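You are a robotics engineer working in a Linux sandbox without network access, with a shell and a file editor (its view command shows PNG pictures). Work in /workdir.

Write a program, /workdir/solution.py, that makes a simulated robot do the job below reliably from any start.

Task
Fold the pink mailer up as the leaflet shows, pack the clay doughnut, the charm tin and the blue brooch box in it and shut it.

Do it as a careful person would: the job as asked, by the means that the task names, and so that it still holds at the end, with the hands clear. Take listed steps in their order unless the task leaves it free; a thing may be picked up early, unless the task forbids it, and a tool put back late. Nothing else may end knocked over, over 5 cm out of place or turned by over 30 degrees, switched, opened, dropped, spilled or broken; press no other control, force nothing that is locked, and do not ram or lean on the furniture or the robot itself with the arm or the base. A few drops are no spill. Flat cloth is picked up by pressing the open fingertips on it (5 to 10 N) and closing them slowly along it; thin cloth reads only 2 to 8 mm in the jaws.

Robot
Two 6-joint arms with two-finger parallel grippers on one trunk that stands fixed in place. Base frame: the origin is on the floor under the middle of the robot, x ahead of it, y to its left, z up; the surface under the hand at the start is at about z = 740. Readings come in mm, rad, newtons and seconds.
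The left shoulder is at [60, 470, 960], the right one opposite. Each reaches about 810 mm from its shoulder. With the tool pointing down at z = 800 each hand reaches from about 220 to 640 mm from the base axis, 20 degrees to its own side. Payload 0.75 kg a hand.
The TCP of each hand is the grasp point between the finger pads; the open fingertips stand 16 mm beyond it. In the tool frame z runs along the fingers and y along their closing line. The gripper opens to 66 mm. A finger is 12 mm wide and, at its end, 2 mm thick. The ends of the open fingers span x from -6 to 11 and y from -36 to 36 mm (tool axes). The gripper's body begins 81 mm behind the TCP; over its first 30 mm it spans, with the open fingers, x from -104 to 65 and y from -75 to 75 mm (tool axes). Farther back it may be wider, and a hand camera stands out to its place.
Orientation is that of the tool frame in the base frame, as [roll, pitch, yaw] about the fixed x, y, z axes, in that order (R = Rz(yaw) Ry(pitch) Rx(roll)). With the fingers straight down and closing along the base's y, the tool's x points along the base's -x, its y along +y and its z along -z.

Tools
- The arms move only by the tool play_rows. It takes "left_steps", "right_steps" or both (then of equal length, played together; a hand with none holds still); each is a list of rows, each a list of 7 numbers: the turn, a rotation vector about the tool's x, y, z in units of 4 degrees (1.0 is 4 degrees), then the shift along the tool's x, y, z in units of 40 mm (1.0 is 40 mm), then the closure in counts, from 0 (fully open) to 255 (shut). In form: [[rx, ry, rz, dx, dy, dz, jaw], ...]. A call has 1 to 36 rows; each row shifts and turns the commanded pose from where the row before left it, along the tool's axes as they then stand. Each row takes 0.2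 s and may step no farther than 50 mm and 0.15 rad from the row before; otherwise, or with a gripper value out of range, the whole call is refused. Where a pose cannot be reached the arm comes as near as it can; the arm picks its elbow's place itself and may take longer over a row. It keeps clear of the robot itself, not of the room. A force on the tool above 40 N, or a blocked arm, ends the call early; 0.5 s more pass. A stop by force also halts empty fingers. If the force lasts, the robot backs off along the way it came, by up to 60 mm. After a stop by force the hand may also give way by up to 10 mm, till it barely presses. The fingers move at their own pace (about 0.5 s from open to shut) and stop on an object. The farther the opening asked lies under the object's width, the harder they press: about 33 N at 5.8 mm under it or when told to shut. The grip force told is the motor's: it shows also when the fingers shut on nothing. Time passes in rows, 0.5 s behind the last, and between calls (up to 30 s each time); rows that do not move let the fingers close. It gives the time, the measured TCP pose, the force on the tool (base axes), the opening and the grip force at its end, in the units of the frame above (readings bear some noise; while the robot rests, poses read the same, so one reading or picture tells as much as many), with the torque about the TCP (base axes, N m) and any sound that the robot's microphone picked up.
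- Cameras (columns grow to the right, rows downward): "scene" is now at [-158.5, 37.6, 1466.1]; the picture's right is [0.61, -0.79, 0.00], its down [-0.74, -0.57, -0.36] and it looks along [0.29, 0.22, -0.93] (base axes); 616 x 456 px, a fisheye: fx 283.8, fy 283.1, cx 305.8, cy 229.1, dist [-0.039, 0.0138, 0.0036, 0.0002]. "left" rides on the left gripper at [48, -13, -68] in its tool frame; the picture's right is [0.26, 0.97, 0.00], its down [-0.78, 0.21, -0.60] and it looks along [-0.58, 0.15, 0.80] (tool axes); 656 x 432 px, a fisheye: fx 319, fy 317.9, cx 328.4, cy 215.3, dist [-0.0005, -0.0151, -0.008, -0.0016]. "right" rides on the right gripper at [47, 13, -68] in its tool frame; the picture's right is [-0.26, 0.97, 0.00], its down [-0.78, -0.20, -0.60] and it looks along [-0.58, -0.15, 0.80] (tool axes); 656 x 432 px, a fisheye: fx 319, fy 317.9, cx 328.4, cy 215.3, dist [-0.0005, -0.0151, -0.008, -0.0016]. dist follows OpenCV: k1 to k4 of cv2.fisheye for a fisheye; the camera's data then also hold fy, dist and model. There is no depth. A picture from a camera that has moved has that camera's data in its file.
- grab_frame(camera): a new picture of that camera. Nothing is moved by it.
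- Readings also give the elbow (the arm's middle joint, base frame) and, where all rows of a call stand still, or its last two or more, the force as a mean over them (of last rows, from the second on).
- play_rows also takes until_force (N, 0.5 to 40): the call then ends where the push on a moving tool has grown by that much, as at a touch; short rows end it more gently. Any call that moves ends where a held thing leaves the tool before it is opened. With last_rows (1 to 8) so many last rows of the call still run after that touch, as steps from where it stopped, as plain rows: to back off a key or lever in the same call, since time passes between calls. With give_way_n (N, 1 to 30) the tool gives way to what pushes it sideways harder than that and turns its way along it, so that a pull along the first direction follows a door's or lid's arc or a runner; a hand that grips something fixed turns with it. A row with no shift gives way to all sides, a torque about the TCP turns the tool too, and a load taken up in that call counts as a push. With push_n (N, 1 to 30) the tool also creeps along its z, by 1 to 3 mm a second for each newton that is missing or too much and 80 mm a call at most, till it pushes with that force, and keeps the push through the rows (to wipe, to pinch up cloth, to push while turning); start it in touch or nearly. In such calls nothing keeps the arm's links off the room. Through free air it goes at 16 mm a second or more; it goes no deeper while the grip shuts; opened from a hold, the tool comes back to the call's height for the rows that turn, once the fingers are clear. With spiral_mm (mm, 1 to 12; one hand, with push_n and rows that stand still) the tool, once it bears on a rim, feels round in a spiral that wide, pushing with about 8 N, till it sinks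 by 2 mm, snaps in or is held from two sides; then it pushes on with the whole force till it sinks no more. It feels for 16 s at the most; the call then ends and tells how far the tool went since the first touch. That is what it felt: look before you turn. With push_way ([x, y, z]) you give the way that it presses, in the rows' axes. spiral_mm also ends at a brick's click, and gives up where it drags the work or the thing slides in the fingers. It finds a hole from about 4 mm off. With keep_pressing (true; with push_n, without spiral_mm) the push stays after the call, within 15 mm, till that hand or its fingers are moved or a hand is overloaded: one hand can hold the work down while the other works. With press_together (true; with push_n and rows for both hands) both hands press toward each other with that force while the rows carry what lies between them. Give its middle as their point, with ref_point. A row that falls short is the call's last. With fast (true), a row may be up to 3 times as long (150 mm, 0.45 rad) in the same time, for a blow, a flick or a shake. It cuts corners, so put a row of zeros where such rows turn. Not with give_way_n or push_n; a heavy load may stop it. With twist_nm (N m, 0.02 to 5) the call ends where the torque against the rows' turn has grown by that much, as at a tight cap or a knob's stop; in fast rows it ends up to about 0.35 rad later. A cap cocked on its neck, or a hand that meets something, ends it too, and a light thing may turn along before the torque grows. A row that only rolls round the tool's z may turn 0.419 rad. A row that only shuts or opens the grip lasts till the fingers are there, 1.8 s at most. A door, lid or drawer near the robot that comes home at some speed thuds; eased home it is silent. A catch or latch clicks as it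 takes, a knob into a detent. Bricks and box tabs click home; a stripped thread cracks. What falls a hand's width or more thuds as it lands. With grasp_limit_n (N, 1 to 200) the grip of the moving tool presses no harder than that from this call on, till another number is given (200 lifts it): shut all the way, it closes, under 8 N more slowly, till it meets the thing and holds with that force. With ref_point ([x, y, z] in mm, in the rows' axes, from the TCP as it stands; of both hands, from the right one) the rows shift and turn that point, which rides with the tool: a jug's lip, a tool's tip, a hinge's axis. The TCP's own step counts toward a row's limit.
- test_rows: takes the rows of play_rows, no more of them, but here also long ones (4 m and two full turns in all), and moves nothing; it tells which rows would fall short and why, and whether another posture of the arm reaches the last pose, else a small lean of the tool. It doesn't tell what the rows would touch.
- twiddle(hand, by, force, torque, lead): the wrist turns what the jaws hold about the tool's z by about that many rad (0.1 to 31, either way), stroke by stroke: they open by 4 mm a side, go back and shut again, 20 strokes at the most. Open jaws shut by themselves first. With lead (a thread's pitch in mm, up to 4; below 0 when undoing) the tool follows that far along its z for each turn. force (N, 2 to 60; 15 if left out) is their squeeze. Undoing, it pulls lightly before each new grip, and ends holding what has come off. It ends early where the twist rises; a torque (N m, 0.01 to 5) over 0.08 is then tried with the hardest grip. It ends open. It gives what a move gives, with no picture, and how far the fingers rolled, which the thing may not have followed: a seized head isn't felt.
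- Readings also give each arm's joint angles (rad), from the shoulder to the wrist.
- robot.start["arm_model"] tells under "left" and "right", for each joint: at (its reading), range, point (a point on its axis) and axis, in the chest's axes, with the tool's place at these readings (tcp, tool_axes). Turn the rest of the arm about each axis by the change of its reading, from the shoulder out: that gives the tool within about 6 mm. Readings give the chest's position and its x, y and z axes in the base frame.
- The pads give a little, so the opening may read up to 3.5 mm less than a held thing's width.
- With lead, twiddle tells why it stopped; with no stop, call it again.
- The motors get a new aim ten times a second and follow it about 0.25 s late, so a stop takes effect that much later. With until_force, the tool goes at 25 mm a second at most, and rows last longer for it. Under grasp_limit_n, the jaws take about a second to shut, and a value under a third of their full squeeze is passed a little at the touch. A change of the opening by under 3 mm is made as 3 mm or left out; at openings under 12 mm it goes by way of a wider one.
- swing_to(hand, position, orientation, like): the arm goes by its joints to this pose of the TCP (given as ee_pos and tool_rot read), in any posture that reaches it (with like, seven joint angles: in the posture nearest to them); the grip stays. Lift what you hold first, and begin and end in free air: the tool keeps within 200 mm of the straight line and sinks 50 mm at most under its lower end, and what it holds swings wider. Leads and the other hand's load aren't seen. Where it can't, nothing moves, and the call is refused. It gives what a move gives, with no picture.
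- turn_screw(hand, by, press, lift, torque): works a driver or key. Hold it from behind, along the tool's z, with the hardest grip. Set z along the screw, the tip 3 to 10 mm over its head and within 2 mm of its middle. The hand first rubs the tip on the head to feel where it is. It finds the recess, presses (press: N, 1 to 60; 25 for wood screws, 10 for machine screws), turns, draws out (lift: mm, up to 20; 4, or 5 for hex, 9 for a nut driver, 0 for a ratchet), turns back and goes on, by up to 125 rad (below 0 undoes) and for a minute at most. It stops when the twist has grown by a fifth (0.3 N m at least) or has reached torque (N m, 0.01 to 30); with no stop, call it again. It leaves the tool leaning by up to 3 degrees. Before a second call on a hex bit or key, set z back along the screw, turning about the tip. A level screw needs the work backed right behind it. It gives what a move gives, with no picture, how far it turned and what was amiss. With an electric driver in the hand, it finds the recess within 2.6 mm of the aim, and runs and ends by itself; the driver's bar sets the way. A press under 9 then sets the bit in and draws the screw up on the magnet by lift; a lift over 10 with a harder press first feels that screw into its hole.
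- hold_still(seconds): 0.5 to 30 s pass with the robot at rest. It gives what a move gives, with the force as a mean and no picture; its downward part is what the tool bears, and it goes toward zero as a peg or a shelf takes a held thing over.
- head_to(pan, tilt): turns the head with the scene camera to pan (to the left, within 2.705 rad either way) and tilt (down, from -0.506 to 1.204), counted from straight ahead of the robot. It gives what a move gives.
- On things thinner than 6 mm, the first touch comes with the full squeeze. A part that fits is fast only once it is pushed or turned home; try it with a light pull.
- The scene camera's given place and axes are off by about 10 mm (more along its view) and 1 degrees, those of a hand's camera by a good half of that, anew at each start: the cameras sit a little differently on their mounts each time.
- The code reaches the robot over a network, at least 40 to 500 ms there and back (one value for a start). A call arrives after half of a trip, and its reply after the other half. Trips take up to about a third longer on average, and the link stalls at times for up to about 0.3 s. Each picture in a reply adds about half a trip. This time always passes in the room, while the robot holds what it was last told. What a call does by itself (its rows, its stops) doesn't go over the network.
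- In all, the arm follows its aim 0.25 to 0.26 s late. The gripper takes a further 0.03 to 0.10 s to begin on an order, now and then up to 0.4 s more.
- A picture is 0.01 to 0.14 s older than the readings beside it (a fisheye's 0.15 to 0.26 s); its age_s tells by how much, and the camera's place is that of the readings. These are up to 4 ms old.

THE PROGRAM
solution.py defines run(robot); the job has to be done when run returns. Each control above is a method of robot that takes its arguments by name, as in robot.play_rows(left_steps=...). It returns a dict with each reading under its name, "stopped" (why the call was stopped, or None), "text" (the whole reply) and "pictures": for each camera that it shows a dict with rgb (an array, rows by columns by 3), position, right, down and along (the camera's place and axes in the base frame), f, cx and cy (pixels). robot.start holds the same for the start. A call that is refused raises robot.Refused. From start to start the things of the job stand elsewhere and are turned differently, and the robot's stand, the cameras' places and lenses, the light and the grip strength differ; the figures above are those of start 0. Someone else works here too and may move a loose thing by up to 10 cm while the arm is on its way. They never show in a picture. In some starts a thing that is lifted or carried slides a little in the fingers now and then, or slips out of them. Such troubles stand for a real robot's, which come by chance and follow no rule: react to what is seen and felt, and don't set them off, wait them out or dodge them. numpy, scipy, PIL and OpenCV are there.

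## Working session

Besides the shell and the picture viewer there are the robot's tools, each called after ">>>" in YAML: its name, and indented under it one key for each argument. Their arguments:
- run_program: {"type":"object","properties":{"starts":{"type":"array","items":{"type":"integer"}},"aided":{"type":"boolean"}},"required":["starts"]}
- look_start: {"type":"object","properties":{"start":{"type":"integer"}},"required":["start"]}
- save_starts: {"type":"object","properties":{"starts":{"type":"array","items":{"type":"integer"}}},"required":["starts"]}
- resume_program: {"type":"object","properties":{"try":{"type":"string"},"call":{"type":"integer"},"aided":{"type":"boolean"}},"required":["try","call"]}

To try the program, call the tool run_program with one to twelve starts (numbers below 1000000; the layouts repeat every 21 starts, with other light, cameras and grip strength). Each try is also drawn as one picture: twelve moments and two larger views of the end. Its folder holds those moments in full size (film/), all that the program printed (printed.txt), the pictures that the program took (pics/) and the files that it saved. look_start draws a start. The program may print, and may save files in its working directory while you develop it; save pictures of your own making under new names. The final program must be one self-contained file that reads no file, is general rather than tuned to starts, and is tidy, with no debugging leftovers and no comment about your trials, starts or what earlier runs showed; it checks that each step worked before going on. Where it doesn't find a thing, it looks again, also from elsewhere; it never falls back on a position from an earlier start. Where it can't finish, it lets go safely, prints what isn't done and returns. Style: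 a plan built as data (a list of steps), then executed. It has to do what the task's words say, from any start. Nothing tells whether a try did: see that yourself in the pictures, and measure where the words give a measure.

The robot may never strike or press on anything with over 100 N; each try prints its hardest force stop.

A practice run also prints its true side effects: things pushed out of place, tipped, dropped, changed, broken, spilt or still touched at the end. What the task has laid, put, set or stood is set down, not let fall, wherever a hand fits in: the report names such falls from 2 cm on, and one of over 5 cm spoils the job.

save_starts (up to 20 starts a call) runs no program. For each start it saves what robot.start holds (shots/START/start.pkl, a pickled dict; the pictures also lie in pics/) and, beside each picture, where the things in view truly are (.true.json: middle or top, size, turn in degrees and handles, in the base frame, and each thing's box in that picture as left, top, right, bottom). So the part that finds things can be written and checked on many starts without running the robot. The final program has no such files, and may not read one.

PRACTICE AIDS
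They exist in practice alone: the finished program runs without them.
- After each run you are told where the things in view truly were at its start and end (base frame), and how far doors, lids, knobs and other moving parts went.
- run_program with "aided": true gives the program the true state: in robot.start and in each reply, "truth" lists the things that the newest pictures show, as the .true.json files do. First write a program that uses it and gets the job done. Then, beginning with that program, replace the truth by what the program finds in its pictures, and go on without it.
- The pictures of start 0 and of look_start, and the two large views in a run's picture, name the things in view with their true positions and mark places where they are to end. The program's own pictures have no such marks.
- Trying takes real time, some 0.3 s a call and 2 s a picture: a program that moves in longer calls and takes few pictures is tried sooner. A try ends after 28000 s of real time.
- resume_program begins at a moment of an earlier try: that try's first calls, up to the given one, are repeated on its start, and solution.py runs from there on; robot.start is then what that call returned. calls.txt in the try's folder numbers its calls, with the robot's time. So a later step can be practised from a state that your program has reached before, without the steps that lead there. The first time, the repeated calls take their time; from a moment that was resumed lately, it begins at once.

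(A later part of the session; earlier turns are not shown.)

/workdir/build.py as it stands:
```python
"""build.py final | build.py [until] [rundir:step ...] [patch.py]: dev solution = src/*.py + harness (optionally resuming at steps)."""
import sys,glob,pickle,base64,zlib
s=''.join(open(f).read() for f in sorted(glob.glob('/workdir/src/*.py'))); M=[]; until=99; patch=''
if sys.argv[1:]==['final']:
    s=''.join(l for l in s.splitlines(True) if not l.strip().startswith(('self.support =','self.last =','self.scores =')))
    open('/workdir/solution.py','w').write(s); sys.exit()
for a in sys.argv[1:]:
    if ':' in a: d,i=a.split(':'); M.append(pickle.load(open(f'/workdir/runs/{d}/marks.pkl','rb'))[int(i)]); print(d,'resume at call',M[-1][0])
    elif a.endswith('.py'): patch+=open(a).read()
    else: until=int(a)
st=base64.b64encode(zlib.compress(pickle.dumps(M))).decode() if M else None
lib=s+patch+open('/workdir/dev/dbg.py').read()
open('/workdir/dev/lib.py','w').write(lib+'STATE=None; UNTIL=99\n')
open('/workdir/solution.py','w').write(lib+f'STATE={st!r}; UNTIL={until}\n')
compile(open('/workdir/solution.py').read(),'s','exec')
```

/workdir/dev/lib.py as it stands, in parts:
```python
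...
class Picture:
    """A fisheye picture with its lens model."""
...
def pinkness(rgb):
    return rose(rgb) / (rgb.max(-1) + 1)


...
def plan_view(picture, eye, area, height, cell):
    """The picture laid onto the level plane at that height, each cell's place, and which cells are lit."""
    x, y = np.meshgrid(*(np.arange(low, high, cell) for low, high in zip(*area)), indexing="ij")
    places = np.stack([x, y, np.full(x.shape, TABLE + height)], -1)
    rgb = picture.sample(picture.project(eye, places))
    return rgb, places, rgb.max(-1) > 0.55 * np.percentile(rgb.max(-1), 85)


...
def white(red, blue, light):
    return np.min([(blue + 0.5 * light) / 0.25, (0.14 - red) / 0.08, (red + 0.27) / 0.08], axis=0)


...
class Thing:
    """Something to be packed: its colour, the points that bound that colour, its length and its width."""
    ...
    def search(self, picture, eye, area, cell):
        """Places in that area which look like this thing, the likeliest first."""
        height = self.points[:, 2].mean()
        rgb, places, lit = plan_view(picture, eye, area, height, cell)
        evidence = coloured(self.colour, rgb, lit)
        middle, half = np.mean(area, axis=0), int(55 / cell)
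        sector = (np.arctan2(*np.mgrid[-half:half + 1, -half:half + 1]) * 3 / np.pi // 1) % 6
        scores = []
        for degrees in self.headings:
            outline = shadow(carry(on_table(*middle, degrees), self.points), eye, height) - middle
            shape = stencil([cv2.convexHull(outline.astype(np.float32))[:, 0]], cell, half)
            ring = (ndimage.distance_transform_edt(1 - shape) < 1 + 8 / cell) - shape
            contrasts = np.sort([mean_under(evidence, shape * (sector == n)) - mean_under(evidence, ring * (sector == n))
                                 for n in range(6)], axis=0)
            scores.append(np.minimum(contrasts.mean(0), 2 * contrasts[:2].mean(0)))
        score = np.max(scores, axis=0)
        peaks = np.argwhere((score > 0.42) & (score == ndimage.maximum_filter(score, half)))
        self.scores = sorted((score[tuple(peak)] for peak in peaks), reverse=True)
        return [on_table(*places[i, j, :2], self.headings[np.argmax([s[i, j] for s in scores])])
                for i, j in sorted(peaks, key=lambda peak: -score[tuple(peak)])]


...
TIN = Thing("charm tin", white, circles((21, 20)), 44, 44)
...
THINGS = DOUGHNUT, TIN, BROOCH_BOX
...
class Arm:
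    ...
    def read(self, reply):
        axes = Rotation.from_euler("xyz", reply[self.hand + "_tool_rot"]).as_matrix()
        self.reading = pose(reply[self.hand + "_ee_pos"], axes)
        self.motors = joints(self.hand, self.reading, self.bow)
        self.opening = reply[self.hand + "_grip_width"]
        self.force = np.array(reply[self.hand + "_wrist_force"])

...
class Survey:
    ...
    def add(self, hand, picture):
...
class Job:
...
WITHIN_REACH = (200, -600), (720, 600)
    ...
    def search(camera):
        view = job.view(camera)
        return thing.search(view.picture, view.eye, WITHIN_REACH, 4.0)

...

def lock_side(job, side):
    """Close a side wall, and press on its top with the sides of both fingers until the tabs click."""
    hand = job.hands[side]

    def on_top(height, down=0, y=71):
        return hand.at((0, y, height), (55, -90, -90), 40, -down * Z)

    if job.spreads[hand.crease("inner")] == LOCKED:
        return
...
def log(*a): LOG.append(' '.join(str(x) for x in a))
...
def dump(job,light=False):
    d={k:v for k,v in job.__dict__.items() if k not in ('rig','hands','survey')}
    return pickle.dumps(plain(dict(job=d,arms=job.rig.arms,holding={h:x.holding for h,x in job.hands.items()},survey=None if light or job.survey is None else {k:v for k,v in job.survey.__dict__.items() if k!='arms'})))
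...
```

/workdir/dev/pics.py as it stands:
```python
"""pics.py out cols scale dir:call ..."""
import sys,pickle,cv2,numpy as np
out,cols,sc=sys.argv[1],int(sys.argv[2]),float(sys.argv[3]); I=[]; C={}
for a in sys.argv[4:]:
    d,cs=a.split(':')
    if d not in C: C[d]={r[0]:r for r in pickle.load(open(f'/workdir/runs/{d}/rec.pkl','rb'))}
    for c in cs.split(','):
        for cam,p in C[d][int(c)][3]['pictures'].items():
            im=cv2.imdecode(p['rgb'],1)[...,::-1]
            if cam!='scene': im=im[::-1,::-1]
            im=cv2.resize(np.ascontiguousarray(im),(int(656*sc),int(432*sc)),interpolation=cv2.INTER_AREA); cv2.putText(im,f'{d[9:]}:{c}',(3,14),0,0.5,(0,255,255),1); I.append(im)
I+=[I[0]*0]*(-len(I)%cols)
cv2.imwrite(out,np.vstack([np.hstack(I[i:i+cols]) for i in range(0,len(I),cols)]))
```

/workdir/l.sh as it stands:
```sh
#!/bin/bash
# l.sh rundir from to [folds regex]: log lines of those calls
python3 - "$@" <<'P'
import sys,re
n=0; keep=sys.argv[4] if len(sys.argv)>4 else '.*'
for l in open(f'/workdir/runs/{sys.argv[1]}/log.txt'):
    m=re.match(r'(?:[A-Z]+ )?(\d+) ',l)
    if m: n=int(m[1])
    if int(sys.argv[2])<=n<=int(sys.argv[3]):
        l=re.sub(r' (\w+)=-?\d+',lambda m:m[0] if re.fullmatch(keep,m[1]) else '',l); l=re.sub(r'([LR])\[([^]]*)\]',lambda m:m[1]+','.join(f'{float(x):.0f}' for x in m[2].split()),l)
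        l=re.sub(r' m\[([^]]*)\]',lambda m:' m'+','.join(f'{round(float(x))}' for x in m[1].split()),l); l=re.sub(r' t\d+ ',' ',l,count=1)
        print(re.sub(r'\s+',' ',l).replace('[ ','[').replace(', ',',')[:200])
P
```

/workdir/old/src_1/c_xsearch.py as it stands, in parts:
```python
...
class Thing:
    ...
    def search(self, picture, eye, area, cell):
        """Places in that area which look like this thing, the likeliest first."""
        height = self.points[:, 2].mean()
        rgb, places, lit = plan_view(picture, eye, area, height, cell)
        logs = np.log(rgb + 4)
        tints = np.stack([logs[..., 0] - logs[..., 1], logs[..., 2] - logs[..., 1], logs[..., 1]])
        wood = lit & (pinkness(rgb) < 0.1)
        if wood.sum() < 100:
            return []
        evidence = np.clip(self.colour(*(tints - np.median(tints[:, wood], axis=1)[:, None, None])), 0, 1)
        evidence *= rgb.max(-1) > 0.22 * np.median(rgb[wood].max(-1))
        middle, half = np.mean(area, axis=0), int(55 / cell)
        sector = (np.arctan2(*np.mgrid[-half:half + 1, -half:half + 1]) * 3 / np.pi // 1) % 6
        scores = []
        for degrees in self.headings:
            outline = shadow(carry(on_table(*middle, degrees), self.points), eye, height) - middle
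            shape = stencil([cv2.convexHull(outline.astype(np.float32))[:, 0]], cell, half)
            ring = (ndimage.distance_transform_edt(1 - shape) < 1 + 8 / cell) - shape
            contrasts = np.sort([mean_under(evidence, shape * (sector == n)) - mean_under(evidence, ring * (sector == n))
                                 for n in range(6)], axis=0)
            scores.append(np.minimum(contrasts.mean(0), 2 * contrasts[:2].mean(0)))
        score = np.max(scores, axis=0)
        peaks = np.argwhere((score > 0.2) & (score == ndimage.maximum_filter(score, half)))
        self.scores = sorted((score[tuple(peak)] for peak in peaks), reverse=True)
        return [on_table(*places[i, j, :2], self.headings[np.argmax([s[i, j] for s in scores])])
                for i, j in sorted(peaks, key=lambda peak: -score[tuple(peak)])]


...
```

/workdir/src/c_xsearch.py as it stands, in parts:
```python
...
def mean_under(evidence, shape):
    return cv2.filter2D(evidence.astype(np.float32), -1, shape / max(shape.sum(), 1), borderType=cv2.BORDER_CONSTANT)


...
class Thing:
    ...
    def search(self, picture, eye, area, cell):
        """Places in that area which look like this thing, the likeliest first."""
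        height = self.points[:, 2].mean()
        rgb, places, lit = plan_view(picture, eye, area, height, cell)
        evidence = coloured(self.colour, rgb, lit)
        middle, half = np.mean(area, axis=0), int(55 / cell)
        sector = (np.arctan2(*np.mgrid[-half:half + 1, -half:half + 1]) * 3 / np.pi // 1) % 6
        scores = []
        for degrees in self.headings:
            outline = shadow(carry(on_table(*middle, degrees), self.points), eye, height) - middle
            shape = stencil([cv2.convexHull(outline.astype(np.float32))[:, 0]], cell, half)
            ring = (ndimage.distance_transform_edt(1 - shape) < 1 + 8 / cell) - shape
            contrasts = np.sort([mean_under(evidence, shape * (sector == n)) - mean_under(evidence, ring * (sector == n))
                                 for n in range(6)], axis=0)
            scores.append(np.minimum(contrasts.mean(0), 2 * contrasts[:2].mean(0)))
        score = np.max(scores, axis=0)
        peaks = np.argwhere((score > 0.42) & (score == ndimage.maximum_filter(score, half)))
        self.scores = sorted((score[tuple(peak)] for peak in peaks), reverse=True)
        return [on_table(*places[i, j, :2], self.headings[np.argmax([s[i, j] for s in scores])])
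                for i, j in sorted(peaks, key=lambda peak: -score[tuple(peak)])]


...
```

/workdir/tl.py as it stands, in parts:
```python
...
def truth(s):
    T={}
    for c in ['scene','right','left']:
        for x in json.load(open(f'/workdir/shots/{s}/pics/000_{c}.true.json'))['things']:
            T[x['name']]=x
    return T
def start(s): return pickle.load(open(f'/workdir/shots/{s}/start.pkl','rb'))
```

View /tmp/a.png

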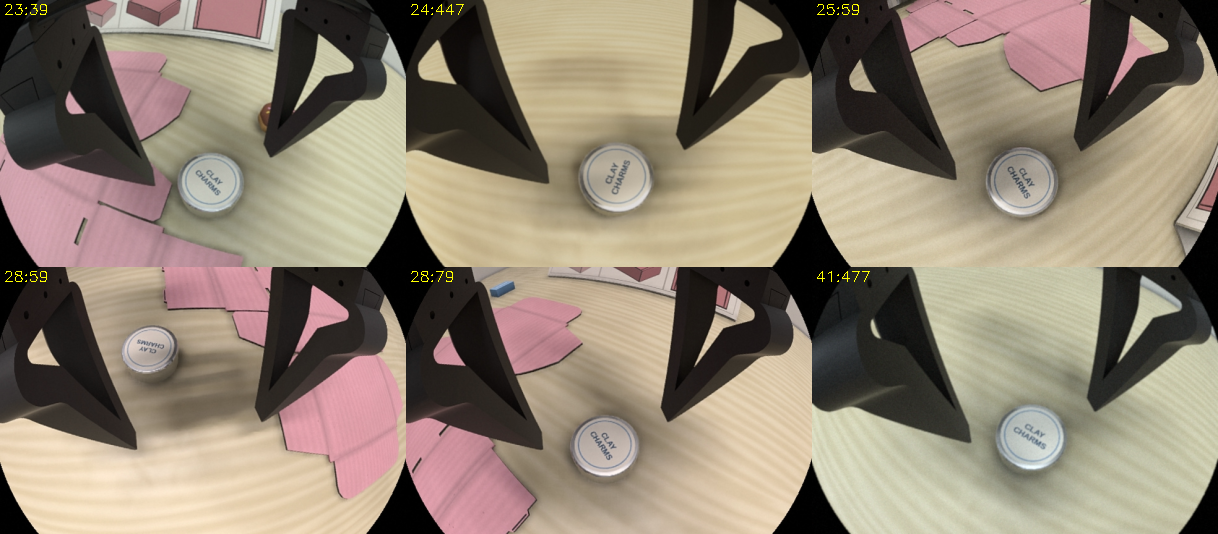

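```bash
cd /workdir && cat > dev/t0.py <<'P'
"""collect recorded thing searches -> /tmp/things.pkl : (dir,call,cam,data,eye,name,truth,where)"""
import sys,glob,pickle,re,os
D=[]
for d in sorted(glob.glob('/workdir/runs/*')):
    if int(os.path.basename(d)[:3])<47 or not os.path.exists(d+'/rec.pkl'): continue
    R={r[0]:r for r in pickle.load(open(d+'/rec.pkl','rb'))}; seen=set()
    for l in open(d+'/log.txt'):
        m=re.match(r'FIND (\d+) (\w+):\d+ (.{7}) ',l)
        if m and (m[1],m[3]) not in seen:
            seen.add((m[1],m[3])); n,_,kw,rep=R[int(m[1])]
            T={t['name']:t for t in rep.get('truth') or []}; t=[v for k,v in T.items() if k[:7]==m[3]]
            mm=re.search(r'true \[([^]]*)\] (\S+) (\S+)',l); t=t[0] if t else dict(centre=[float(v) for v in mm[1].split(',')],yaw=float(mm[2]),tilt=float(mm[3]),stale=1)
            D.append((os.path.basename(d),n,kw['camera'],rep['pictures'][kw['camera']],kw['eye'],m[3],t,m[2]))
pickle.dump(D,open('/tmp/things.pkl','wb')); print(len(D))
P
python3 dev/t0.py; cat > dev/t1.py <<'P'
import sys; sys.path.insert(0,'/workdir/dev')
from lib import *
D=pickle.load(open('/tmp/things.pkl','rb')); last=None
for d,n,cam,data,eye,name,t,wh in D:
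    if name!='charm t': continue
    dist=np.linalg.norm(eye[:3,3]-t['centre']); k=(d,cam,dist<170)
    if k==last or (d,cam,dist<170) in globals().setdefault('S',set()): continue
    S.add(k)
    p=Picture({**data,'rgb':cv2.imdecode(data['rgb'],1)}); c=np.array(t['centre'][:2])
    F=TIN.search(p,eye,(c-90,c+90),1.5)
    if F and np.linalg.norm(F[0][:2,3]-c)<20: c=F[0][:2,3]
    rgb,pl,lit=plan_view(p,eye,(c-120,c+120),20,2.0); L=np.log(rgb+4); T=np.stack([L[...,0]-L[...,1],L[...,2]-L[...,1],L[...,1]]); wood=lit&(pinkness(rgb)<0.1); W=np.median(T[:,wood],1); T=T-W[:,None,None]
    r=np.linalg.norm(pl[...,:2]-c,axis=-1); f=lambda m:' '.join(f'{v:5.2f}' for v in np.median(T[:,m],1))
    print(d[9:],n,cam[0],f'{dist:.0f}','wood',' '.join(f'{v:5.2f}' for v in W[:2]),'| top',f(r<15),'| ring',f((r>28)&(r<36)),'| sd blue %.3f'%(1.48*np.median(abs(T[1][wood]))))
P
python3 dev/t1.py
```

```text
321
0 34 s 933 wood  0.06 -0.16 | top -0.06  0.15  0.22 | ring -0.00  0.00 -0.06 | sd blue 0.006
0 37 r 178 wood  0.05 -0.16 | top -0.04  0.13  0.17 | ring -0.00 -0.00 -0.03 | sd blue 0.015
0 39 r 127 wood  0.05 -0.16 | top -0.03  0.11  0.02 | ring -0.00 -0.01 -0.00 | sd blue 0.015
13 34 s 1051 wood  0.11 -0.20 | top -0.09  0.15  0.18 | ring -0.00  0.00 -0.04 | sd blue 0.009
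13 104 r 198 wood  0.12 -0.21 | top -0.07  0.13  0.22 | ring  0.00 -0.01 -0.01 | sd blue 0.018
13 106 r 148 wood  0.11 -0.21 | top -0.02  0.11  0.10 | ring  0.00 -0.01 -0.03 | sd blue 0.021
20 34 s 998 wood  0.06 -0.19 | top -0.05  0.15  0.21 | ring -0.00 -0.00 -0.07 | sd blue 0.007
20 104 l 183 wood  0.07 -0.20 | top -0.04  0.14  0.23 | ring  0.00 -0.01 -0.04 | sd blue 0.014
20 106 l 131 wood  0.07 -0.20 | top -0.03  0.12  0.07 | ring  0.00 -0.01 -0.02 | sd blue 0.015
0 474 r 193 wood  0.05 -0.16 | top -0.03  0.12  0.17 | ring -0.00  0.00 -0.11 | sd blue 0.014
0 476 r 131 wood  0.05 -0.16 | top -0.03  0.12  0.11 | ring -0.00 -0.00 -0.14 | sd blue 0.016
22 34 s 959 wood  0.07 -0.16 | top -0.07  0.16  0.13 | ring  0.00  0.00 -0.07 | sd blue 0.006
22 37 r 194 wood  0.05 -0.17 | top -0.03  0.11  0.10 | ring -0.00 -0.00 -0.16 | sd blue 0.015
22 39 r 135 wood  0.05 -0.17 | top -0.03  0.12  0.06 | ring  0.00 -0.02 -0.22 | sd blue 0.017
23 34 s 949 wood  0.05 -0.16 | top -0.06  0.15  0.19 | ring -0.00  0.01 -0.02 | sd blue 0.008
23 37 r 200 wood  0.02 -0.17 | top -0.04  0.11  0.12 | ring  0.00  0.00 -0.17 | sd blue 0.017
23 39 r 140 wood  0.02 -0.17 | top -0.03  0.12  0.05 | ring  0.00 -0.00 -0.24 | sd blue 0.017
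24 34 s 1014 wood  0.04 -0.20 | top -0.05  0.19  0.10 | ring  0.01 -0.00 -0.09 | sd blue 0.012
24 56 r 180 wood  0.08 -0.22 | top -0.08  0.19  0.21 | ring  0.00 -0.00  0.01 | sd blue 0.022
24 58 r 124 wood  0.08 -0.23 | top -0.08  0.19  0.20 | ring  0.00  0.00 -0.02 | sd blue 0.023
25 34 s 1015 wood  0.04 -0.12 | top -0.05  0.13  0.16 | ring -0.00  0.00 -0.06 | sd blue 0.008
25 57 r 194 wood  0.07 -0.17 | top -0.03  0.11  0.07 | ring  0.00 -0.01 -0.19 | sd blue 0.017
25 59 r 128 wood  0.07 -0.17 | top -0.03  0.11 -0.03 | ring  0.00 -0.01 -0.23 | sd blue 0.022
26 34 s 1015 wood  0.07 -0.15 | top -0.04  0.13  0.15 | ring  0.00  0.00 -0.11 | sd blue 0.006
26 56 r 199 wood  0.03 -0.12 | top -0.04  0.12  0.30 | ring -0.00  0.01 -0.05 | sd blue 0.018
26 58 r 137 wood  0.03 -0.13 | top -0.04  0.13  0.29 | ring -0.00  0.00 -0.04 | sd blue 0.020
27 34 s 947 wood  0.05 -0.18 | top -0.05  0.17  0.14 | ring -0.00  0.00 -0.03 | sd blue 0.007
27 60 r 182 wood  0.04 -0.17 | top -0.06  0.17  0.30 | ring -0.00  0.01 -0.04 | sd blue 0.019
27 62 r 123 wood  0.04 -0.18 | top -0.05  0.16  0.31 | ring -0.00  0.01 -0.08 | sd blue 0.022
28 34 s 950 wood  0.06 -0.14 | top -0.05  0.13  0.16 | ring -0.00  0.01 -0.02 | sd blue 0.008
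28 57 r 194 wood  0.09 -0.15 | top -0.09  0.15  0.21 | ring -0.00  0.01 -0.02 | sd blue 0.021
28 59 r 159 wood  0.09 -0.15 | top -0.03  0.11 -0.05 | ring  0.01 -0.01 -0.22 | sd blue 0.018
41 34 s 1008 wood  0.07 -0.20 | top -0.05  0.15  0.17 | ring -0.00  0.00 -0.06 | sd blue 0.007
41 60 r 187 wood  0.00 -0.14 | top -0.03  0.13  0.26 | ring -0.00  0.01 -0.03 | sd blue 0.019
41 62 r 130 wood  0.00 -0.15 | top -0.03  0.13  0.27 | ring  0.00  0.01 -0.04 | sd blue 0.021
```

```bash
cd /workdir && python3 - <<'P'
p='src/c_xsearch.py'; s=open(p).read()
s=s.replace("np.min([(blue + 0.5 * light) / 0.25, (0.14 - red) / 0.08, (red + 0.27) / 0.08], axis=0)","np.min([(blue - 0.03) / 0.08, (light + 0.4) / 0.2, (0.14 - red) / 0.08, (red + 0.27) / 0.08], axis=0)")
open(p,'w').write(s)
P
python3 build.py; cat tl.py; cat > dev/t2.py <<'P'
"""evaluate Thing.search on recorded views and on the start pictures"""
import sys; sys.path.insert(0,'/workdir/dev'); sys.path.insert(0,'/workdir')
src=open('/workdir/dev/lib.py').read().replace('score > 0.42','score > 0.2').replace('score > 0.45','score > 0.2').replace('score > 0.5)','score > 0.2)'); exec(src)
import json,collections
D=pickle.load(open('/tmp/things.pkl','rb')); only=sys.argv[1:] 
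for s in range(21):
    st=pickle.load(open(f'/workdir/shots/{s}/start.pkl','rb')); import tl
    T=tl.truth(s)
    for th in THINGS:
        if th.name in T: p=st['pictures']['scene']; D.append((f'000_shot_{s}',0,'scene',p,Picture(p).told,th.name[:7],T[th.name],'shot'))
R=collections.defaultdict(list)
for d,n,cam,data,eye,name,t,wh in D:
    th=next(x for x in THINGS if x.name[:7]==name)
    if only and name[:2] not in only: continue
    p=Picture({**data,'rgb':cv2.imdecode(data['rgb'],1)} if np.ndim(data['rgb'])<3 else data); c=np.array(t['centre'][:2])
    F=th.search(p,eye,*((WITHIN_REACH,4.0) if wh in('locate','search','shot') else ((c-140,c+160),3.0)))
    e=[np.linalg.norm(f[:2,3]-c) for f in F]; lim=45 if wh=='shot' else 22
    true=max([s for s,x in zip(th.scores,e) if x<lim],default=0); false=max([(s,*f[:2,3]) for s,x,f in zip(th.scores,e,F) if x>=lim],default=(0,0,0))
    R[name,wh[:5],cam[0]=='s'].append((true,false,d[9:],n))
for k,v in sorted(R.items()):
    print(k,len(v),'med %.2f'%np.median([x[0] for x in v]),'| low',*[f'{x[0]:.2f}@{x[2]}:{x[3]}' for x in sorted(v)[:4]],'| false',*[f'{x[1][0]:.2f}@{x[2]}:{x[3]}({x[1][1]:.0f},{x[1][2]:.0f})' for x in sorted(v,key=lambda x:-x[1][0])[:2]])
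P
time python3 dev/t2.py
```

```text
import json,pickle,numpy as np
def truth(s):
    T={}
    for c in ['scene','right','left']:
        for x in json.load(open(f'/workdir/shots/{s}/pics/000_{c}.true.json'))['things']:
            T[x['name']]=x
    return T
def start(s): return pickle.load(open(f'/workdir/shots/{s}/start.pkl','rb'))
('blue br', 'locat', False) 2 med 0.33 | low 0.00@13:79 0.65@13:83 | false 0.00@13:79(0,0) 0.00@13:83(0,0)
('blue br', 'locat', True) 20 med 0.71 | low 0.41@13:77 0.46@13:55 0.69@20:123 0.70@20:85 | false 0.00@0:35(0,0) 0.00@0:53(0,0)
('blue br', 'look_', False) 32 med 0.79 | low 0.00@41:95 0.57@41:83 0.57@41:513 0.58@27:541 | false 0.59@41:95(493,451) 0.00@0:90(0,0)
('blue br', 'searc', True) 30 med 0.68 | low 0.64@23:35 0.64@23:95 0.64@23:55 0.64@23:75 | false 0.00@22:35(0,0) 0.00@22:55(0,0)
('blue br', 'shot', True) 21 med 0.69 | low 0.00@5:0 0.56@8:0 0.57@14:0 0.60@12:0 | false 0.63@5:0(524,376) 0.00@0:0(0,0)
('charm t', 'locat', True) 20 med 0.80 | low 0.65@0:52 0.76@20:141 0.76@20:211 0.77@20:122 | false 0.58@0:87(700,508) 0.57@0:34(700,508)
('charm t', 'look_', False) 77 med 0.84 | low 0.71@24:447 0.71@25:59 0.71@24:498 0.72@24:481 | false 0.59@24:56(649,26) 0.57@20:126(640,155)
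('charm t', 'searc', True) 34 med 0.80 | low 0.76@25:92 0.76@25:34 0.76@25:112 0.76@25:54 | false 0.66@24:34(696,20) 0.66@24:53(696,20)
('charm t', 'shot', True) 21 med 0.80 | low 0.00@5:0 0.40@15:0 0.43@19:0 0.45@3:0 | false 0.71@5:0(540,-176) 0.68@11:0(696,256)
('clay do', 'locat', False) 2 med 0.78 | low 0.77@20:57 0.80@20:81 | false 0.00@20:57(0,0) 0.00@20:81(0,0)
('clay do', 'locat', True) 20 med 0.69 | low 0.00@20:55 0.00@20:79 0.66@20:100 0.66@20:140 | false 0.21@20:176(432,-580) 0.00@0:33(0,0)
('clay do', 'look_', False) 54 med 0.76 | low 0.72@28:39 0.73@27:39 0.73@24:39 0.73@24:37 | false 0.00@0:73(0,0) 0.00@0:75(0,0)
('clay do', 'searc', True) 30 med 0.69 | low 0.66@28:33 0.67@23:33 0.67@23:53 0.67@23:73 | false 0.27@28:33(428,-580) 0.24@28:53(428,-580)
('clay do', 'shot', True) 21 med 0.70 | low 0.46@7:0 0.47@9:0 0.50@18:0 0.52@19:0 | false 0.32@10:0(680,-176) 0.26@19:0(524,-580)
real	1m44.975s
user	1m42.132s
sys	0m0.277s
```

```bash
cd /workdir && python3 - <<'P'
p='src/c_xsearch.py'; s=open(p).read()
s=s.replace("scores.append(np.minimum(contrasts.mean(0), 2 * contrasts[:2].mean(0)))","scores.append(np.minimum(contrasts.mean(0), 2 * contrasts[:2].mean(0)) - mean_under(evidence, 1 - shape - ring))")
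open(p,'w').write(s)
P
python3 build.py; (python3 dev/t2.py > /tmp/t2.txt &) ; grep -h "^== 26" runs/049_start{22,27,41}/log.txt | cut -c1-60; ./l.sh 049_start22 489 514 'lid|tuck|back' | cut -c1-125; echo; ./l.sh 049_start27 568 593 'lid|tuck|back|Lw|Rw'| cut -c1-135
```

```text
== 26 shut the lid (call 485, t930) M[388, 47, 741]a2 front=
== 26 shut the lid (call 561, t1027) M[362, 53, 741]a2 front
== 26 shut the lid (call 533, t958) M[374, 43, 741]a2 front=
LOOK 489 shut_lid:22 lr 490/528~1.0 err [-7.3 2.9 -0.2] 
491 shut_lid:24 L67,0,196 m0,0,1 F[-6 4 -1] w55.5 M[388,47,741]a2 back=91 lid=1 tuck=45 
492 shut_lid:28 L68,1,182 m1,1,-2 F[0 -2 2] w55.5 M[388,47,741]a2 back=91 lid=1 tuck=45 
493 shut_lid:28 L59,4,164 m4,4,-3 F[-4 4 4] w55.5 M[388,47,741]a2 back=91 lid=9 tuck=48 
494 shut_lid:28 L52,9,134 m7,9,-15 F[-8 6 0] w53.0 M[366,47,741]a6 back=91 lid=3 tuck=45 
495 shut_lid:28 L49,9,136 m8,10,-15 F[11 -6 -2] w44.0 M[363,48,742]a7 back=91 lid=1 tuck=45 
496 shut_lid:31 L36,4,135 m-1,4,-15 F[11 -7 -3] w37.0 M[354,46,741]a7 back=91 lid=2 tuck=45 
497 shut_lid:31 L33,4,135 m-1,4,-11 F[9 -6 -2] w31.8 M[352,45,741]a7 back=91 lid=2 tuck=45 
498 shut_lid:31 L21,4,133 m0,4,-9 F[8 -6 -3] w31.8 M[340,44,741]a8 back=91 lid=3 tuck=45 
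499 shut_lid:31 L6,3,128 m-1,3,-6 F[7 -5 -1] w31.8 M[322,41,742]a12 back=91 lid=4 tuck=45 
500 shut_lid:31 L-6,3,120 m0,3,-4 F[6 -6 -2] w31.8 M[303,38,741]a14 back=91 lid=5 tuck=45 
501 shut_lid:31 L-17,3,112 m1,3,-1 F[5 -6 0] w31.8 M[292,35,741]a14 back=92 lid=12 tuck=47 
502 shut_lid:31 L-28,-2,102 m-2,-2,3 F[3 -6 2] w31.5 M[292,34,741]a14 back=92 lid=26 tuck=65 
503 shut_lid:31 L-36,-2,88 m-4,-2,-1 F[-2 -2 7] w31.5 M[300,37,741]a10 back=91 lid=44 tuck=64 
504 shut_lid:31 L-36,-2,81 m-2,-2,1 F[0 -1 8] w31.2 M[304,38,741]a8 back=91 lid=57 tuck=54 
505 shut_lid:31 L-37,-3,76 m-1,-3,5 F[-1 -1 10] w31.0 M[303,38,741]a8 back=91 lid=69 tuck=45 
506 shut_lid:32 L-55,3,83 m0,3,-4 F[-5 5 1] w66.0 M[265,41,741]a11 back=91 lid=45 tuck=43 
507 shut_lid:35 L-59,4,71 m-2,4,-6 F[0 1 5] w66.0 M[265,41,741]a11 back=91 lid=54 tuck=43 
508 shut_lid:35 L-62,4,64 m-3,4,-4 F[1 0 10] w66.0 M[265,41,741]a11 back=91 lid=64 tuck=32 
509 shut_lid:35 L-62,3,62 m-3,3,0 F[0 4 17] w66.0 M[265,41,742]a11 back=91 lid=68 tuck=18 
510 shut_lid:35 L-63,3,59 m-4,3,-2 F[-4 7 18] w66.0 M[265,41,742]a11 back=91 lid=75 
511 shut_lid:36 M[265,40,742]a11 back=91 lid=77 
512 shut_lid:37 L-59,-0,141 m0,0,1 F[0 -1 -3] w66.0 M[261,41,741]a12 back=91 lid=45 tuck=-4 
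513 stand_by:2 L-31,214,139 m-1,-1,-1 F[4 -2 -2] w66.0 M[261,41,741]a12 back=91 lid=45 tuck=-4 
514 shut_lid:39 M[261,41,741]a12 back=91 lid=45 tuck=-4 

568 shut_lid:25 L67,0,194 m1,0,0 F[3 -2 2] w56.3 M[362,53,741]a2 back=90 lid=1 tuck=51 Lw=92 Rw=94 
569 shut_lid:25 L65,-0,193 m0,0,-1 F[3 -3 1] w56.3 M[362,53,741]a2 back=90 lid=1 tuck=51 Lw=92 Rw=94 
570 shut_lid:28 L64,1,179 m-1,1,-2 F[-4 2 2] w56.3 M[362,53,741]a2 back=90 lid=2 tuck=55 Lw=92 Rw=94 
571 shut_lid:28 L55,3,164 m1,3,-3 F[-7 5 5] w56.6 M[363,53,741]a2 back=90 lid=5 tuck=73 Lw=92 Rw=94 
572 shut_lid:28 L50,3,143 m4,3,-5 F[-7 4 6] w54.6 M[363,53,741]a2 back=90 lid=7 tuck=110 Lw=92 Rw=94 
573 shut_lid:28 L44,3,145 m3,3,-6 F[9 -8 2] w44.2 M[363,53,741]a2 back=90 lid=7 tuck=109 Lw=92 Rw=94 
574 shut_lid:31 L37,3,145 m1,3,-5 F[9 -5 4] w36.8 M[363,53,741]a2 back=90 lid=9 tuck=113 Lw=92 Rw=94 
575 shut_lid:31 L34,3,146 m0,3,0 F[7 -4 4] w33.6 M[363,53,741]a2 back=91 lid=11 tuck=116 Lw=92 Rw=94 
576 shut_lid:31 L23,2,140 m1,2,-2 F[7 -6 2] w31.8 M[362,54,741]a2 back=92 lid=13 tuck=119 Lw=92 Rw=94 
577 shut_lid:31 L9,3,134 m2,3,-1 F[7 -7 0] w32.2 M[362,54,741]a2 back=92 lid=22 tuck=118 Lw=92 Rw=94 
578 shut_lid:31 L-5,3,125 m1,3,0 F[7 -7 1] w32.3 M[361,54,741]a2 back=92 lid=32 tuck=116 Lw=92 Rw=94 
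579 shut_lid:31 L-17,3,113 m0,3,0 F[4 -4 0] w32.6 M[361,54,741]a2 back=92 lid=42 tuck=115 Lw=92 Rw=94 
580 shut_lid:31 L-26,3,100 m1,3,1 F[-1 2 0] w32.3 M[361,54,741]a2 back=92 lid=52 tuck=114 Lw=92 Rw=94 stopped in row 4 (left hand): the
581 shut_lid:31 L-23,-2,105 m3,-1,6 F[-2 5 3] w32.3 R-27,-213,145 m1,2,5 F[6 4 -3] w65.9 M[363,50,741]a3 back=91 lid=49 tuck=113 Lw=92 
582 shut_lid:31 L-29,-2,96 m3,-2,7 F[0 -1 6] w32.3 M[365,50,741]a3 lid=56 tuck=108 Lw=92 Rw=94 
583 shut_lid:31 L-34,-3,86 m1,-3,6 F[1 0 2] w32.2 M[366,50,741]a3 lid=63 tuck=106 Lw=92 Rw=94 
584 shut_lid:31 L-36,-3,77 m0,-3,6 F[1 -1 4] w32.2 M[367,50,741]a3 lid=69 tuck=104 Lw=92 Rw=94 
585 shut_lid:32 L-49,-1,94 m6,-1,7 F[-3 4 1] w65.9 M[364,51,741]a3 lid=66 tuck=68 Lw=92 Rw=94 
586 shut_lid:35 L-55,-0,78 m2,0,1 F[0 0 4] w65.9 M[362,52,741]a3 lid=78 tuck=67 Lw=92 Rw=94 
587 shut_lid:35 L-57,0,70 m2,0,2 F[2 -1 5] w65.9 M[361,53,741]a3 lid=84 tuck=61 Lw=92 Rw=94 
588 shut_lid:35 L-56,0,68 m2,0,5 F[0 3 12] w65.4 M[361,53,741]a3 lid=86 tuck=51 Lw=92 Rw=94 
589 shut_lid:35 L-56,0,66 m3,0,5 F[-5 10 16] w65.1 M[361,53,741]a3 lid=86 tuck=46 Lw=92 Rw=94 
590 shut_lid:36 M[361,52,741]a3 lid=87 tuck=41 Lw=92 Rw=94 
591 shut_lid:37 L-56,-2,150 m3,-2,10 F[3 -5 -2] w65.9 M[355,54,741]a4 lid=53 tuck=54 Lw=92 Rw=94 
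592 stand_by:2 L-28,212,143 m2,-3,3 F[6 -2 -1] w65.9 M[355,54,741]a4 lid=53 tuck=54 Lw=92 Rw=94 
593 shut_lid:39 M[355,54,741]a4 lid=53 tuck=54 Lw=92 Rw=94 
```

```bash
cd /workdir && cat /tmp/t2.txt | grep charm | cut -c1-190; python3 - <<'P'
import pickle,glob,re
for d in sorted(glob.glob('runs/04[789]*')):
    R=pickle.load(open(d+'/rec.pkl','rb')); L=open(d+'/log.txt').read()
    o=[]
    for n,name,kw,rep in R:
        if rep.get('stopped'):
            m=re.search(rf'^{n} t\d+ (\S+)',L,re.M); o.append(f'{n}:{m[1] if m else "?"}'); txt=rep['stopped']
    print(d[9:],*o)
print(txt)
P
grep -h "click" runs/049_start41/log.txt | cut -c1-30; ./l.sh 049_start22 383 400 'lid|tuck|back' | grep turn_tuck | cut -c1-125;  ./l.sh 049_start41 540 564 'lid|tuck' | cut -c1-105 | sed 's/shut_lid//'
```

```text
('charm t', 'locat', True) 20 med 0.79 | low 0.65@0:52 0.73@20:211 0.74@20:194 0.74@20:160 | false 0.50@0:87(700,508) 0.48@0:34(700,508)
('charm t', 'look_', False) 77 med 0.84 | low 0.70@24:447 0.71@24:498 0.71@25:59 0.71@24:481 | false 0.54@24:56(649,26) 0.47@13:106(746,-178)
('charm t', 'searc', True) 34 med 0.79 | low 0.72@24:34 0.73@24:53 0.74@23:34 0.75@23:94 | false 0.58@24:34(696,20) 0.58@24:53(696,20)
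('charm t', 'shot', True) 21 med 0.79 | low 0.00@5:0 0.33@3:0 0.39@15:0 0.42@19:0 | false 0.71@5:0(540,-176) 0.61@11:0(696,256)
start0
start13
start20
start0
start22
start23
start24
start25
start26
start27 168:? 407:roll_over:18 408:roll_over:18 580:shut_lid:31
start28
start41 555:shut_lid:31 556:shut_lid:31
stopped in row 1 (left hand): the held thing left the tool; the commanded pose is now the measured one
314 t567 roll_over:23 L[-3.8 8
373 t672 roll_over:23 R[ -4.8 
540 :25 L64,0,195 m-1,0,1 F[-5 4 0] w56.2 M[374,43,741]a2 lid=2 tuck=51 
541 :25 L65,0,194 m0,0,0 F[-8 6 -1] w56.2 M[374,43,741]a2 lid=2 tuck=51 
542 :28 L66,-0,180 m1,0,-2 F[1 -2 4] w56.2 M[374,43,741]a2 lid=2 tuck=51 
543 :28 L55,1,163 m0,1,-3 F[-8 5 3] w56.4 M[374,43,741]a2 lid=5 tuck=73 
544 :28 L46,1,142 m1,1,-6 F[-11 4 7] w54.0 M[374,43,741]a2 lid=8 tuck=109 
545 :28 L44,1,146 m3,1,-5 F[10 -8 3] w44.6 M[374,43,741]a2 lid=7 tuck=109 
546 :31 L35,1,144 m-2,1,-5 F[9 -6 4] w37.0 M[374,43,741]a2 lid=10 tuck=111 
547 :31 L33,0,146 m-1,0,0 F[8 -5 6] w32.7 M[374,43,741]a2 lid=11 tuck=115 
548 :31 L19,0,142 m-2,0,-1 F[9 -6 3] w32.4 M[374,43,741]a2 lid=15 tuck=114 
549 :31 L4,1,134 m-3,0,0 F[7 -7 2] w32.7 M[374,44,741]a2 lid=25 tuck=112 
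550 :31 L-9,1,125 m-3,1,0 F[6 -6 2] w32.7 M[373,44,741]a1 lid=34 tuck=111 
551 :31 L-21,1,113 m-3,1,0 F[5 -6 2] w32.9 M[374,44,741]a1 lid=45 tuck=110 
552 :31 L-28,0,99 m-2,0,0 F[4 -5 1] w32.9 M[375,44,741]a2 lid=55 tuck=109 
553 :31 L-34,-0,87 m-2,0,-2 F[0 -2 5] w33.2 M[376,44,741]a2 lid=63 tuck=106 
554 :31 L-37,-1,78 m-3,-1,-1 F[0 -1 3] w32.9 M[377,45,741]a2 lid=69 tuck=103 
555 :31 L-39,-1,70 m-3,-1,-2 F[1 0 1] w32.4 M[378,45,741]a2 lid=75 tuck=101 stopped in row 3 (lef
556 :31 L-38,-0,71 m-2,0,-1 F[0 0 0] w32.1 R-28,-217,141 m1,2,1 F[1 1 1] w65.9 M[379,45,741]a1 li
557 :31 L-37,-2,73 m0,-2,2 F[0 1 -4] w32.1 R-29,-218,141 m0,1,1 F[2 2 -1] w65.9 M[381,44,741]a2 l
558 :32 L-52,-1,89 m3,-1,2 F[-6 6 1] w65.9 M[381,44,741]a2 lid=75 tuck=101 
559 :35 L-56,-1,79 m1,-1,2 F[2 -1 4] w65.9 M[380,45,741]a2 lid=79 tuck=98 
560 :35 L-58,0,68 m0,0,0 F[2 -2 4] w65.9 M[379,46,741]a2 lid=87 tuck=93 
561 :35 L-59,1,62 m0,1,-1 F[2 -1 5] w65.9 M[379,46,741]a2 lid=91 tuck=89 
562 :35 L-59,1,61 m0,1,0 F[1 -1 10] w65.9 M[379,46,741]a2 lid=91 tuck=88 
563 :36 M[379,46,741]a2 lid=91 tuck=88 
564 :37 L-57,-4,148 m2,-4,8 F[0 0 -4] w65.9 M[378,47,741]a2 lid=91 tuck=88 
```

```bash
cd /workdir
./l.sh 049_start22 1 999 'lid|tuck' | grep turn_tuck | cut -c1-105 | sed 's/turn_tuck//' | sed -n 4,9p; ./l.sh 049_start27 163 168 'back|Lbe' | cut -c1-150;  ./l.sh 049_start26 275 301 'front|back|Lfe|Lbe|Lo|Lt|Li' | cut -c1-150 | sed -E 's/ M\[[^]]*\]a-?[0-9]+//; s/roll_over/ro/; s/lock_side/ls/; s/front/f/; s/back/b/'
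```

```text
422 :16 L56,0,186 m-1,0,0 F[-1 1 9] w2.0 M[372,45,741]a0 
423 :18 L34,-3,159 m0,-3,-2 F[-3 2 8] w2.0 M[398,44,741]a2 lid=12 tuck=82 
424 :19 M[398,44,741]a2 lid=12 tuck=83 
425 :20 L42,0,179 m4,0,2 F[0 -1 0] w2.0 M[389,47,743]a2t1 lid=4 tuck=50 
426 :21 L-3,25,208 m2,0,0 F[3 -5 -3] w30.0 M[388,47,741]a2 lid=1 tuck=45 
427 :22 L-20,170,208 m0,0,-2 F[3 -4 -2] w30.0 M[388,47,741]a2 lid=1 tuck=45 
163 press_floor:10 R-4,30,7 m1,0,1 F[0 -1 24] w0.0 M[373,-15,743]a-2t2 back=12 Lbe=30 
LOOK 164 raise_wall:31 lr 138/153~2.4 err [6.2 -5.3 -0.4] 
166 raise_wall:34 L84,52,34 m-6,0,-8 F[11 -4 -17] w65.9 R-6,30,6 m1,0,0 F[0 0 25] w0.0 M[373,-15,741]a-2 back=23 Lbe=26 
167 raise_wall:34 L72,61,36 m-1,8,-28 F[22 -10 -26] w65.9 R-8,31,6 m-1,1,-1 F[-4 -1 29] w0.0 M[371,-14,741]a-1 back=30 Lbe=27 
TROUBLE 168 raise_wall:34 a move was stopped: stopped in row 4 (left hand): the force on the tool passed its limit at 40 N (the readings are from afte
STOP 168 a move was stopped: stopped in row 4 (left hand): the force on the tool passed its limit at 40 N (the readings are from after the stop); the 
LOOK 275 span_ears:7 r 233/273~1.5 err [1.8 -3.3 -0.4] 
276 span_ears:8 R0,-72,68 m0,-1,0 F[-3 -4 3] w43.8 f=76 b=72 Lt=1 Li=1 
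277 span_ears:12 R-0,-70,52 m0,2,0 F[-5 -3 9] w43.4 f=76 b=73 Lt=1 Li=1 
278 span_ears:12 R-0,-68,50 m0,3,2 F[-6 -2 13] w33.2 f=78 b=74 Lt=1 Li=1 
279 span_ears:12 R-0,-68,47 m0,3,3 F[-6 -4 18] w22.4 f=81 b=77 Lt=1 Li=1 
280 span_ears:12 R0,-68,43 m0,3,3 F[-5 -3 20] w12.0 f=85 b=82 Lt=1 Li=1 
281 ro:11 L-7,221,60 m-1,0,0 F[1 -1 3] w66.0 f=85 b=82 Lt=1 Li=1 
LOOK 282 ro:12 l 128/141~2.0 err [2.2 -4.4 -0.4] 
283 ro:15 L-7,108,74 m-4,-2,0 F[-3 5 3] w65.8 Lfe=90 Lbe=89 Lo=89 Lt=4 Li=3 
284 ro:16 L-7,76,24 m-3,2,-3 F[-2 5 4] w44.2 f=86 Lfe=90 Lbe=90 Lo=90 Lt=69 Li=72 
285 ro:18 L-3,72,14 m-3,-2,-1 F[-3 4 3] w36.4 f=86 Lfe=90 Lbe=90 Lo=90 Lt=67 Li=81 
286 ro:19 L-3,78,16 m-3,-6,1 F[6 -14 -7] w8.2t1 f=87 Lfe=90 Lbe=90 Lo=90 Lt=68 Li=112 
287 ro:21 L-3,78,16 m-3,-6,1 F[5 -12 -6] w8.8t1 f=87 Lfe=90 Lbe=90 Lo=90 Lt=68 Li=112 
288 ro:23 L-4,79,13 m-4,-5,0 F[1 -6 12] w8.8 f=87 Lfe=90 Lbe=90 Lo=90 Lt=68 Li=112 
289 ro:23 L-6,81,6 m-6,-4,-5 F[4 -10 10] w9.2 f=88 Lfe=90 Lbe=90 Lo=90 Lt=70 Li=110 
290 ro:23 L-6,80,5 m-6,-4,-4 F[1 -6 16] w9.0 f=88 Lfe=90 Lbe=90 Lo=90 Lt=71 Li=109 
291 ro:24 L0,85,76 m0,0,1 F[0 0 -4] w23.8t2 Lfe=89 Lbe=83 Lo=54 Lt=40 Li=66 
292 ro:26 L-26,140,115 m-1,0,0 F[4 -7 -2] w23.8t2 f=88 b=85 Lt=39 Li=65 
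293 ls:15 L-1,135,109 m-1,0,-1 F[0 0 2] w39.8t1 f=88 b=85 Lo=52 Lt=39 Li=65 
LOOK 294 ls:16 l 186/225~1.4 err [0.1 -4.7 -0.1] Lt=15 Li=-17 
295 ls:17 L0,71,64 m0,0,2 F[-3 4 4] w39.8 Lfe=89 Lbe=84 Lo=59 Lt=43 Li=74 
296 ls:19 L2,66,60 m2,-5,8 F[-2 0 14] w39.8 Lfe=89 Lbe=99 Lo=67 Lt=42 Li=77 
297 ls:19 L2,65,59 m2,-6,7 F[-1 -1 20] w39.8 Lfe=89 Lbe=104 Lo=70 Lt=40 Li=79 
298 ls:19 L1,63,58 m1,-8,6 F[-2 -3 25] w39.8 Lfe=89 Lbe=108 Lo=73 Lt=37 Li=82 
299 ls:19 L-1,61,57 m0,-10,5 F[1 -7 31] w39.8 Lfe=89 Lbe=111 Lo=75 Lt=34 Li=85 
300 ls:19 L-3,60,55 m-3,-11,3 F[-2 -7 35] w39.8 Lfe=89 Lbe=115 Lo=77 Lt=32 Li=88 
301 ls:22 L-2,70,75 m-2,-1,0 F[5 -4 -5] w39.8 Lfe=89 Lbe=88 Lo=54 Lt=39 Li=67 
TROUBLE 301 ls:23 the tabs of the left wall have not clicked home | Lfe=89 Lbe=88 Lo=54 Lt=39 Li=67 
```

```bash
cd /workdir && for s in 22 24 26 27 41; do echo "#$s"; ./l.sh 049_start$s 1 999 'Lt|Rt' | grep -E "roll_over:(12|19|23|24)" | awk '{k=$2 $3} /:23/{c++; if(c%3==1) next} {print}' | head -10 | sed -E 's/roll_over//; s/,74[0-9]\]/]/; s/^[0-9]+ //; s/LOOK [0-9]+ :12 . [0-9/]+~[0-9.]+//; s/stopped.*//; s/ R-?[0-9]+,-[0-9]+,[0-9]+ m[^M]*(M.*Lt=9.*Rt=(0|1) )/\1/' | tr '\n' '|' | cut -c1-$([ $s = 26 ] && echo 330 || echo 700); echo; done
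```

```text
#22
 571/663~0.9 571/663~0.9 err [-7.5 2.2 0.3] Lt=-6 |:19 L-1,80,17 m-1,-4,2 F[6 -11 -6] w8.2 M[388,-15]a-1 Lt=70 |:23 L-7,82,6 m-7,-2,-5 F[5 -11 9] w9.0 M[386,-13]a0 Lt=80 click,click |:23 L-7,82,5 m-7,-3,-4 F[1 -5 16] w9.0 M[386,-13]a0 Lt=80 |:24 L1,86,76 m1,1,1 F[1 -1 -5] w23.8 M[387,-13]a0 Lt=80 | err [-6.8 2.5 -0. ] |:19 R0,-85,15 m0,-1,0 F[5 5 -6] w8.2 M[388,-9]a1 Lt=91 Rt=71 |:23 R-3,-85,6 m-3,-1,-5 F[3 5 14] w9.0 M[388,-9]a1 Lt=91 Rt=80 |:23 R-3,-85,6 m-3,-1,-4 F[0 0 19] w9.0 M[388,-9]a1 Lt=91 Rt=80 |:24 R0,-83,76 m0,1,1 F[0 1 -5] w24.5 M[388,-9]a1 Lt=91 Rt=80 |

#24
 err [1.1 6.3 0.8] |:19 L-2,80,16 m-2,-5,1 F[6 -12 -6] w8.8 M[376,-23]a-1t1 Lt=69 |:23 L-5,80,10 m-5,-4,-1 F[2 -6 15] w9.1 M[375,-22]a0 Lt=71 |:23 L-6,80,6 m-6,-4,-3 F[4 -9 16] w8.8 M[375,-22]a0 Lt=73 |:24 L1,85,76 m1,1,1 F[1 0 -4] w24.1 M[375,-22]a0 Lt=72 | err [1.5 6.2 0.6] Lt=8 |:19 R1,-84,17 m1,0,2 F[3 6 -6] w8.0 M[377,-19]a1 Lt=81 Rt=72 |:23 R-4,-85,6 m-4,0,-5 F[4 6 9] w9.1 M[376,-20]a1 Lt=81 Rt=81 |:23 R-4,-85,5 m-4,0,-4 F[2 4 19] w9.1 M[376,-20]a1 Lt=81 Rt=81 |:24 R1,-83,78 m1,1,3 F[0 1 -4] w24.1 M[376,-20]a1 Lt=81 Rt=81 |

#26
 err [2.2 -4.4 -0.4] |:19 L-3,78,16 m-3,-6,1 F[6 -14 -7] w8.2 M[371,-19]a2t1 Lt=68 |:23 L-6,81,6 m-6,-4,-5 F[4 -10 10] w9.2 M[370,-17]a2 Lt=70 |:23 L-6,80,5 m-6,-4,-4 F[1 -6 16] w9.0 M[370,-17]a2 Lt=71 |:24 L0,85,76 m0,0,1 F[0 0 -4] w23.8 M[369,-16]a3t2 Lt=40 | err [2.3 -4.1 -0.3] Lt=6 |:19 L-4,74,25 m-4,-11,10 F[3 -9 0] w43.0 M

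#27
 err [5.7 -6.1 -0.4] |:19 L2,84,17 m2,0,2 F[4 -9 -5] w8.5 M[377,-22]a5 Lt=71 |:23 L2,85,16 m2,0,5 F[2 -2 22] w8.6 M[377,-22]a5 Lt=81 click,click |:23 L-0,86,5 m0,1,-4 F[4 -5 18] w9.1 M[376,-21]a6 Lt=82 |:24 L1,85,76 m1,1,1 F[0 0 -4] w24.5 M[376,-21]a6 Lt=82 | err [3.9 -4.9 -0.6] Lt=-6 |:19 R2,-83,16 m2,1,1 F[2 3 -1] w8.6 M[379,-20]a7t2 Lt=94 Rt=73 |:23 R-3,-84,6 m-3,0,-5 F[0 0 13] w9.0 M[376,-21]a7 Lt=94 Rt=81 click,click |:23 R-2,-84,6 m-2,0,-3 F[-1 0 21] w9.0 M[376,-21]a7 Lt=94 Rt=81 |:24 R3,-79,80 m3,5,5 F[2 2 -4] w24.5 M[375,-21]a6 Lt=94 Rt=81 |

#41
 526/701~1.0 520/699~1.0 err [-5.8 8.3 0.5] Lt=38 |:19 L-2,83,16 m-2,-2,1 F[8 -11 -5] w8.4 M[388,-19]a-1 Lt=70 |:23 L-5,83,5 m-5,-1,-6 F[0 -3 14] w9.2 M[388,-18]a-1 Lt=81 |:23 L-5,83,5 m-5,-1,-4 F[4 -9 18] w9.2 M[388,-18]a-1 Lt=81 |:24 L-1,85,75 m-1,1,0 F[-1 1 -5] w24.0 M[388,-17]a-1 Lt=81 | err [-5.3 6.7 0.7] |:19 R-0,-84,15 m0,1,0 F[4 9 -6] w8.1 M[392,-16]a1t1 Lt=94 Rt=72 |:23 R-5,-85,6 m-5,-1,-5 F[5 10 11] w9.2 M[390,-17]a0 Lt=94 Rt=81 click,click |:23 R-5,-85,6 m-5,-1,-3 F[3 8 17] w9.2 M[390,-17]a0 Lt=94 Rt=81 |:24 R0,-86,77 m0,-2,2 F[0 -1 -4] w24.3 M[390,-18]a0 Lt=94 Rt=81 |
```

```bash
cd /workdir && for d in 047_start0 047_start13 049_start22 049_start24 049_start26 049_start27 049_start41; do echo -n "$d "; ./l.sh $d 1 999 'front|back|Rfe|Rbe' | grep -E "span_ears:(8|12)" | sed -n '1p;5p' | sed -E 's/.* w([0-9.]+) M\[[^]]*\]a-?[0-9]+/w\1/; s/front/f/; s/back/b/' | tr '\n' '|'; ./l.sh $d 1 999 'front|back|Lt|Rfe|Rbe' | grep -E "roll_over:2[23]" | sed -n 3p | sed -E 's/.* (m[-0-9,]+) .*M\[[^]]*\]a-?[0-9]+/\1/; s/front/f/; s/back/b/'; done; python3 dev/pics.py /tmp/a.png 2 0.6 049_start27:164,165
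```

```text
047_start0 w44.0 f=75 b=72 Rfe=78 Rbe=81 |w10.8 f=86 b=82 Rfe=85 Rbe=86 |047_start13 w43.9 f=76 b=73 Rfe=83 Rbe=84 |w11.2 f=87 b=86 Rfe=92 Rbe=91 |049_start22 w43.8 f=76 b=73 Rfe=81 Rbe=82 |w11.2 f=88 b=85 Rfe=88 Rbe=87 |m-7,-3,-4 f=90 Lt=80 Rfe=93 Rbe=90 
049_start24 w43.8 f=75 b=73 Rfe=83 Rbe=81 |w11.9 f=85 b=81 Rfe=90 Rbe=87 |m-6,-4,-3 f=86 Lt=73 Rfe=96 Rbe=92 
049_start26 w43.8 f=76 b=72 Rfe=81 Rbe=82 |w12.0 f=85 b=82 Rfe=88 Rbe=86 |m-6,-4,-4 f=88 Lt=71 Rfe=95 Rbe=91 
049_start27 w43.8 f=75 b=72 Rfe=80 Rbe=81 |w11.0 f=87 b=87 Rfe=86 Rbe=86 |m0,1,-4 b=88 Lt=82 Rfe=87 Rbe=87 
049_start41 w44.0 f=75 b=73 Rfe=82 Rbe=83 |w11.9 f=86 b=84 Rfe=86 Rbe=86 |m-5,-1,-4 f=87 Lt=81 Rfe=89 Rbe=89 
```

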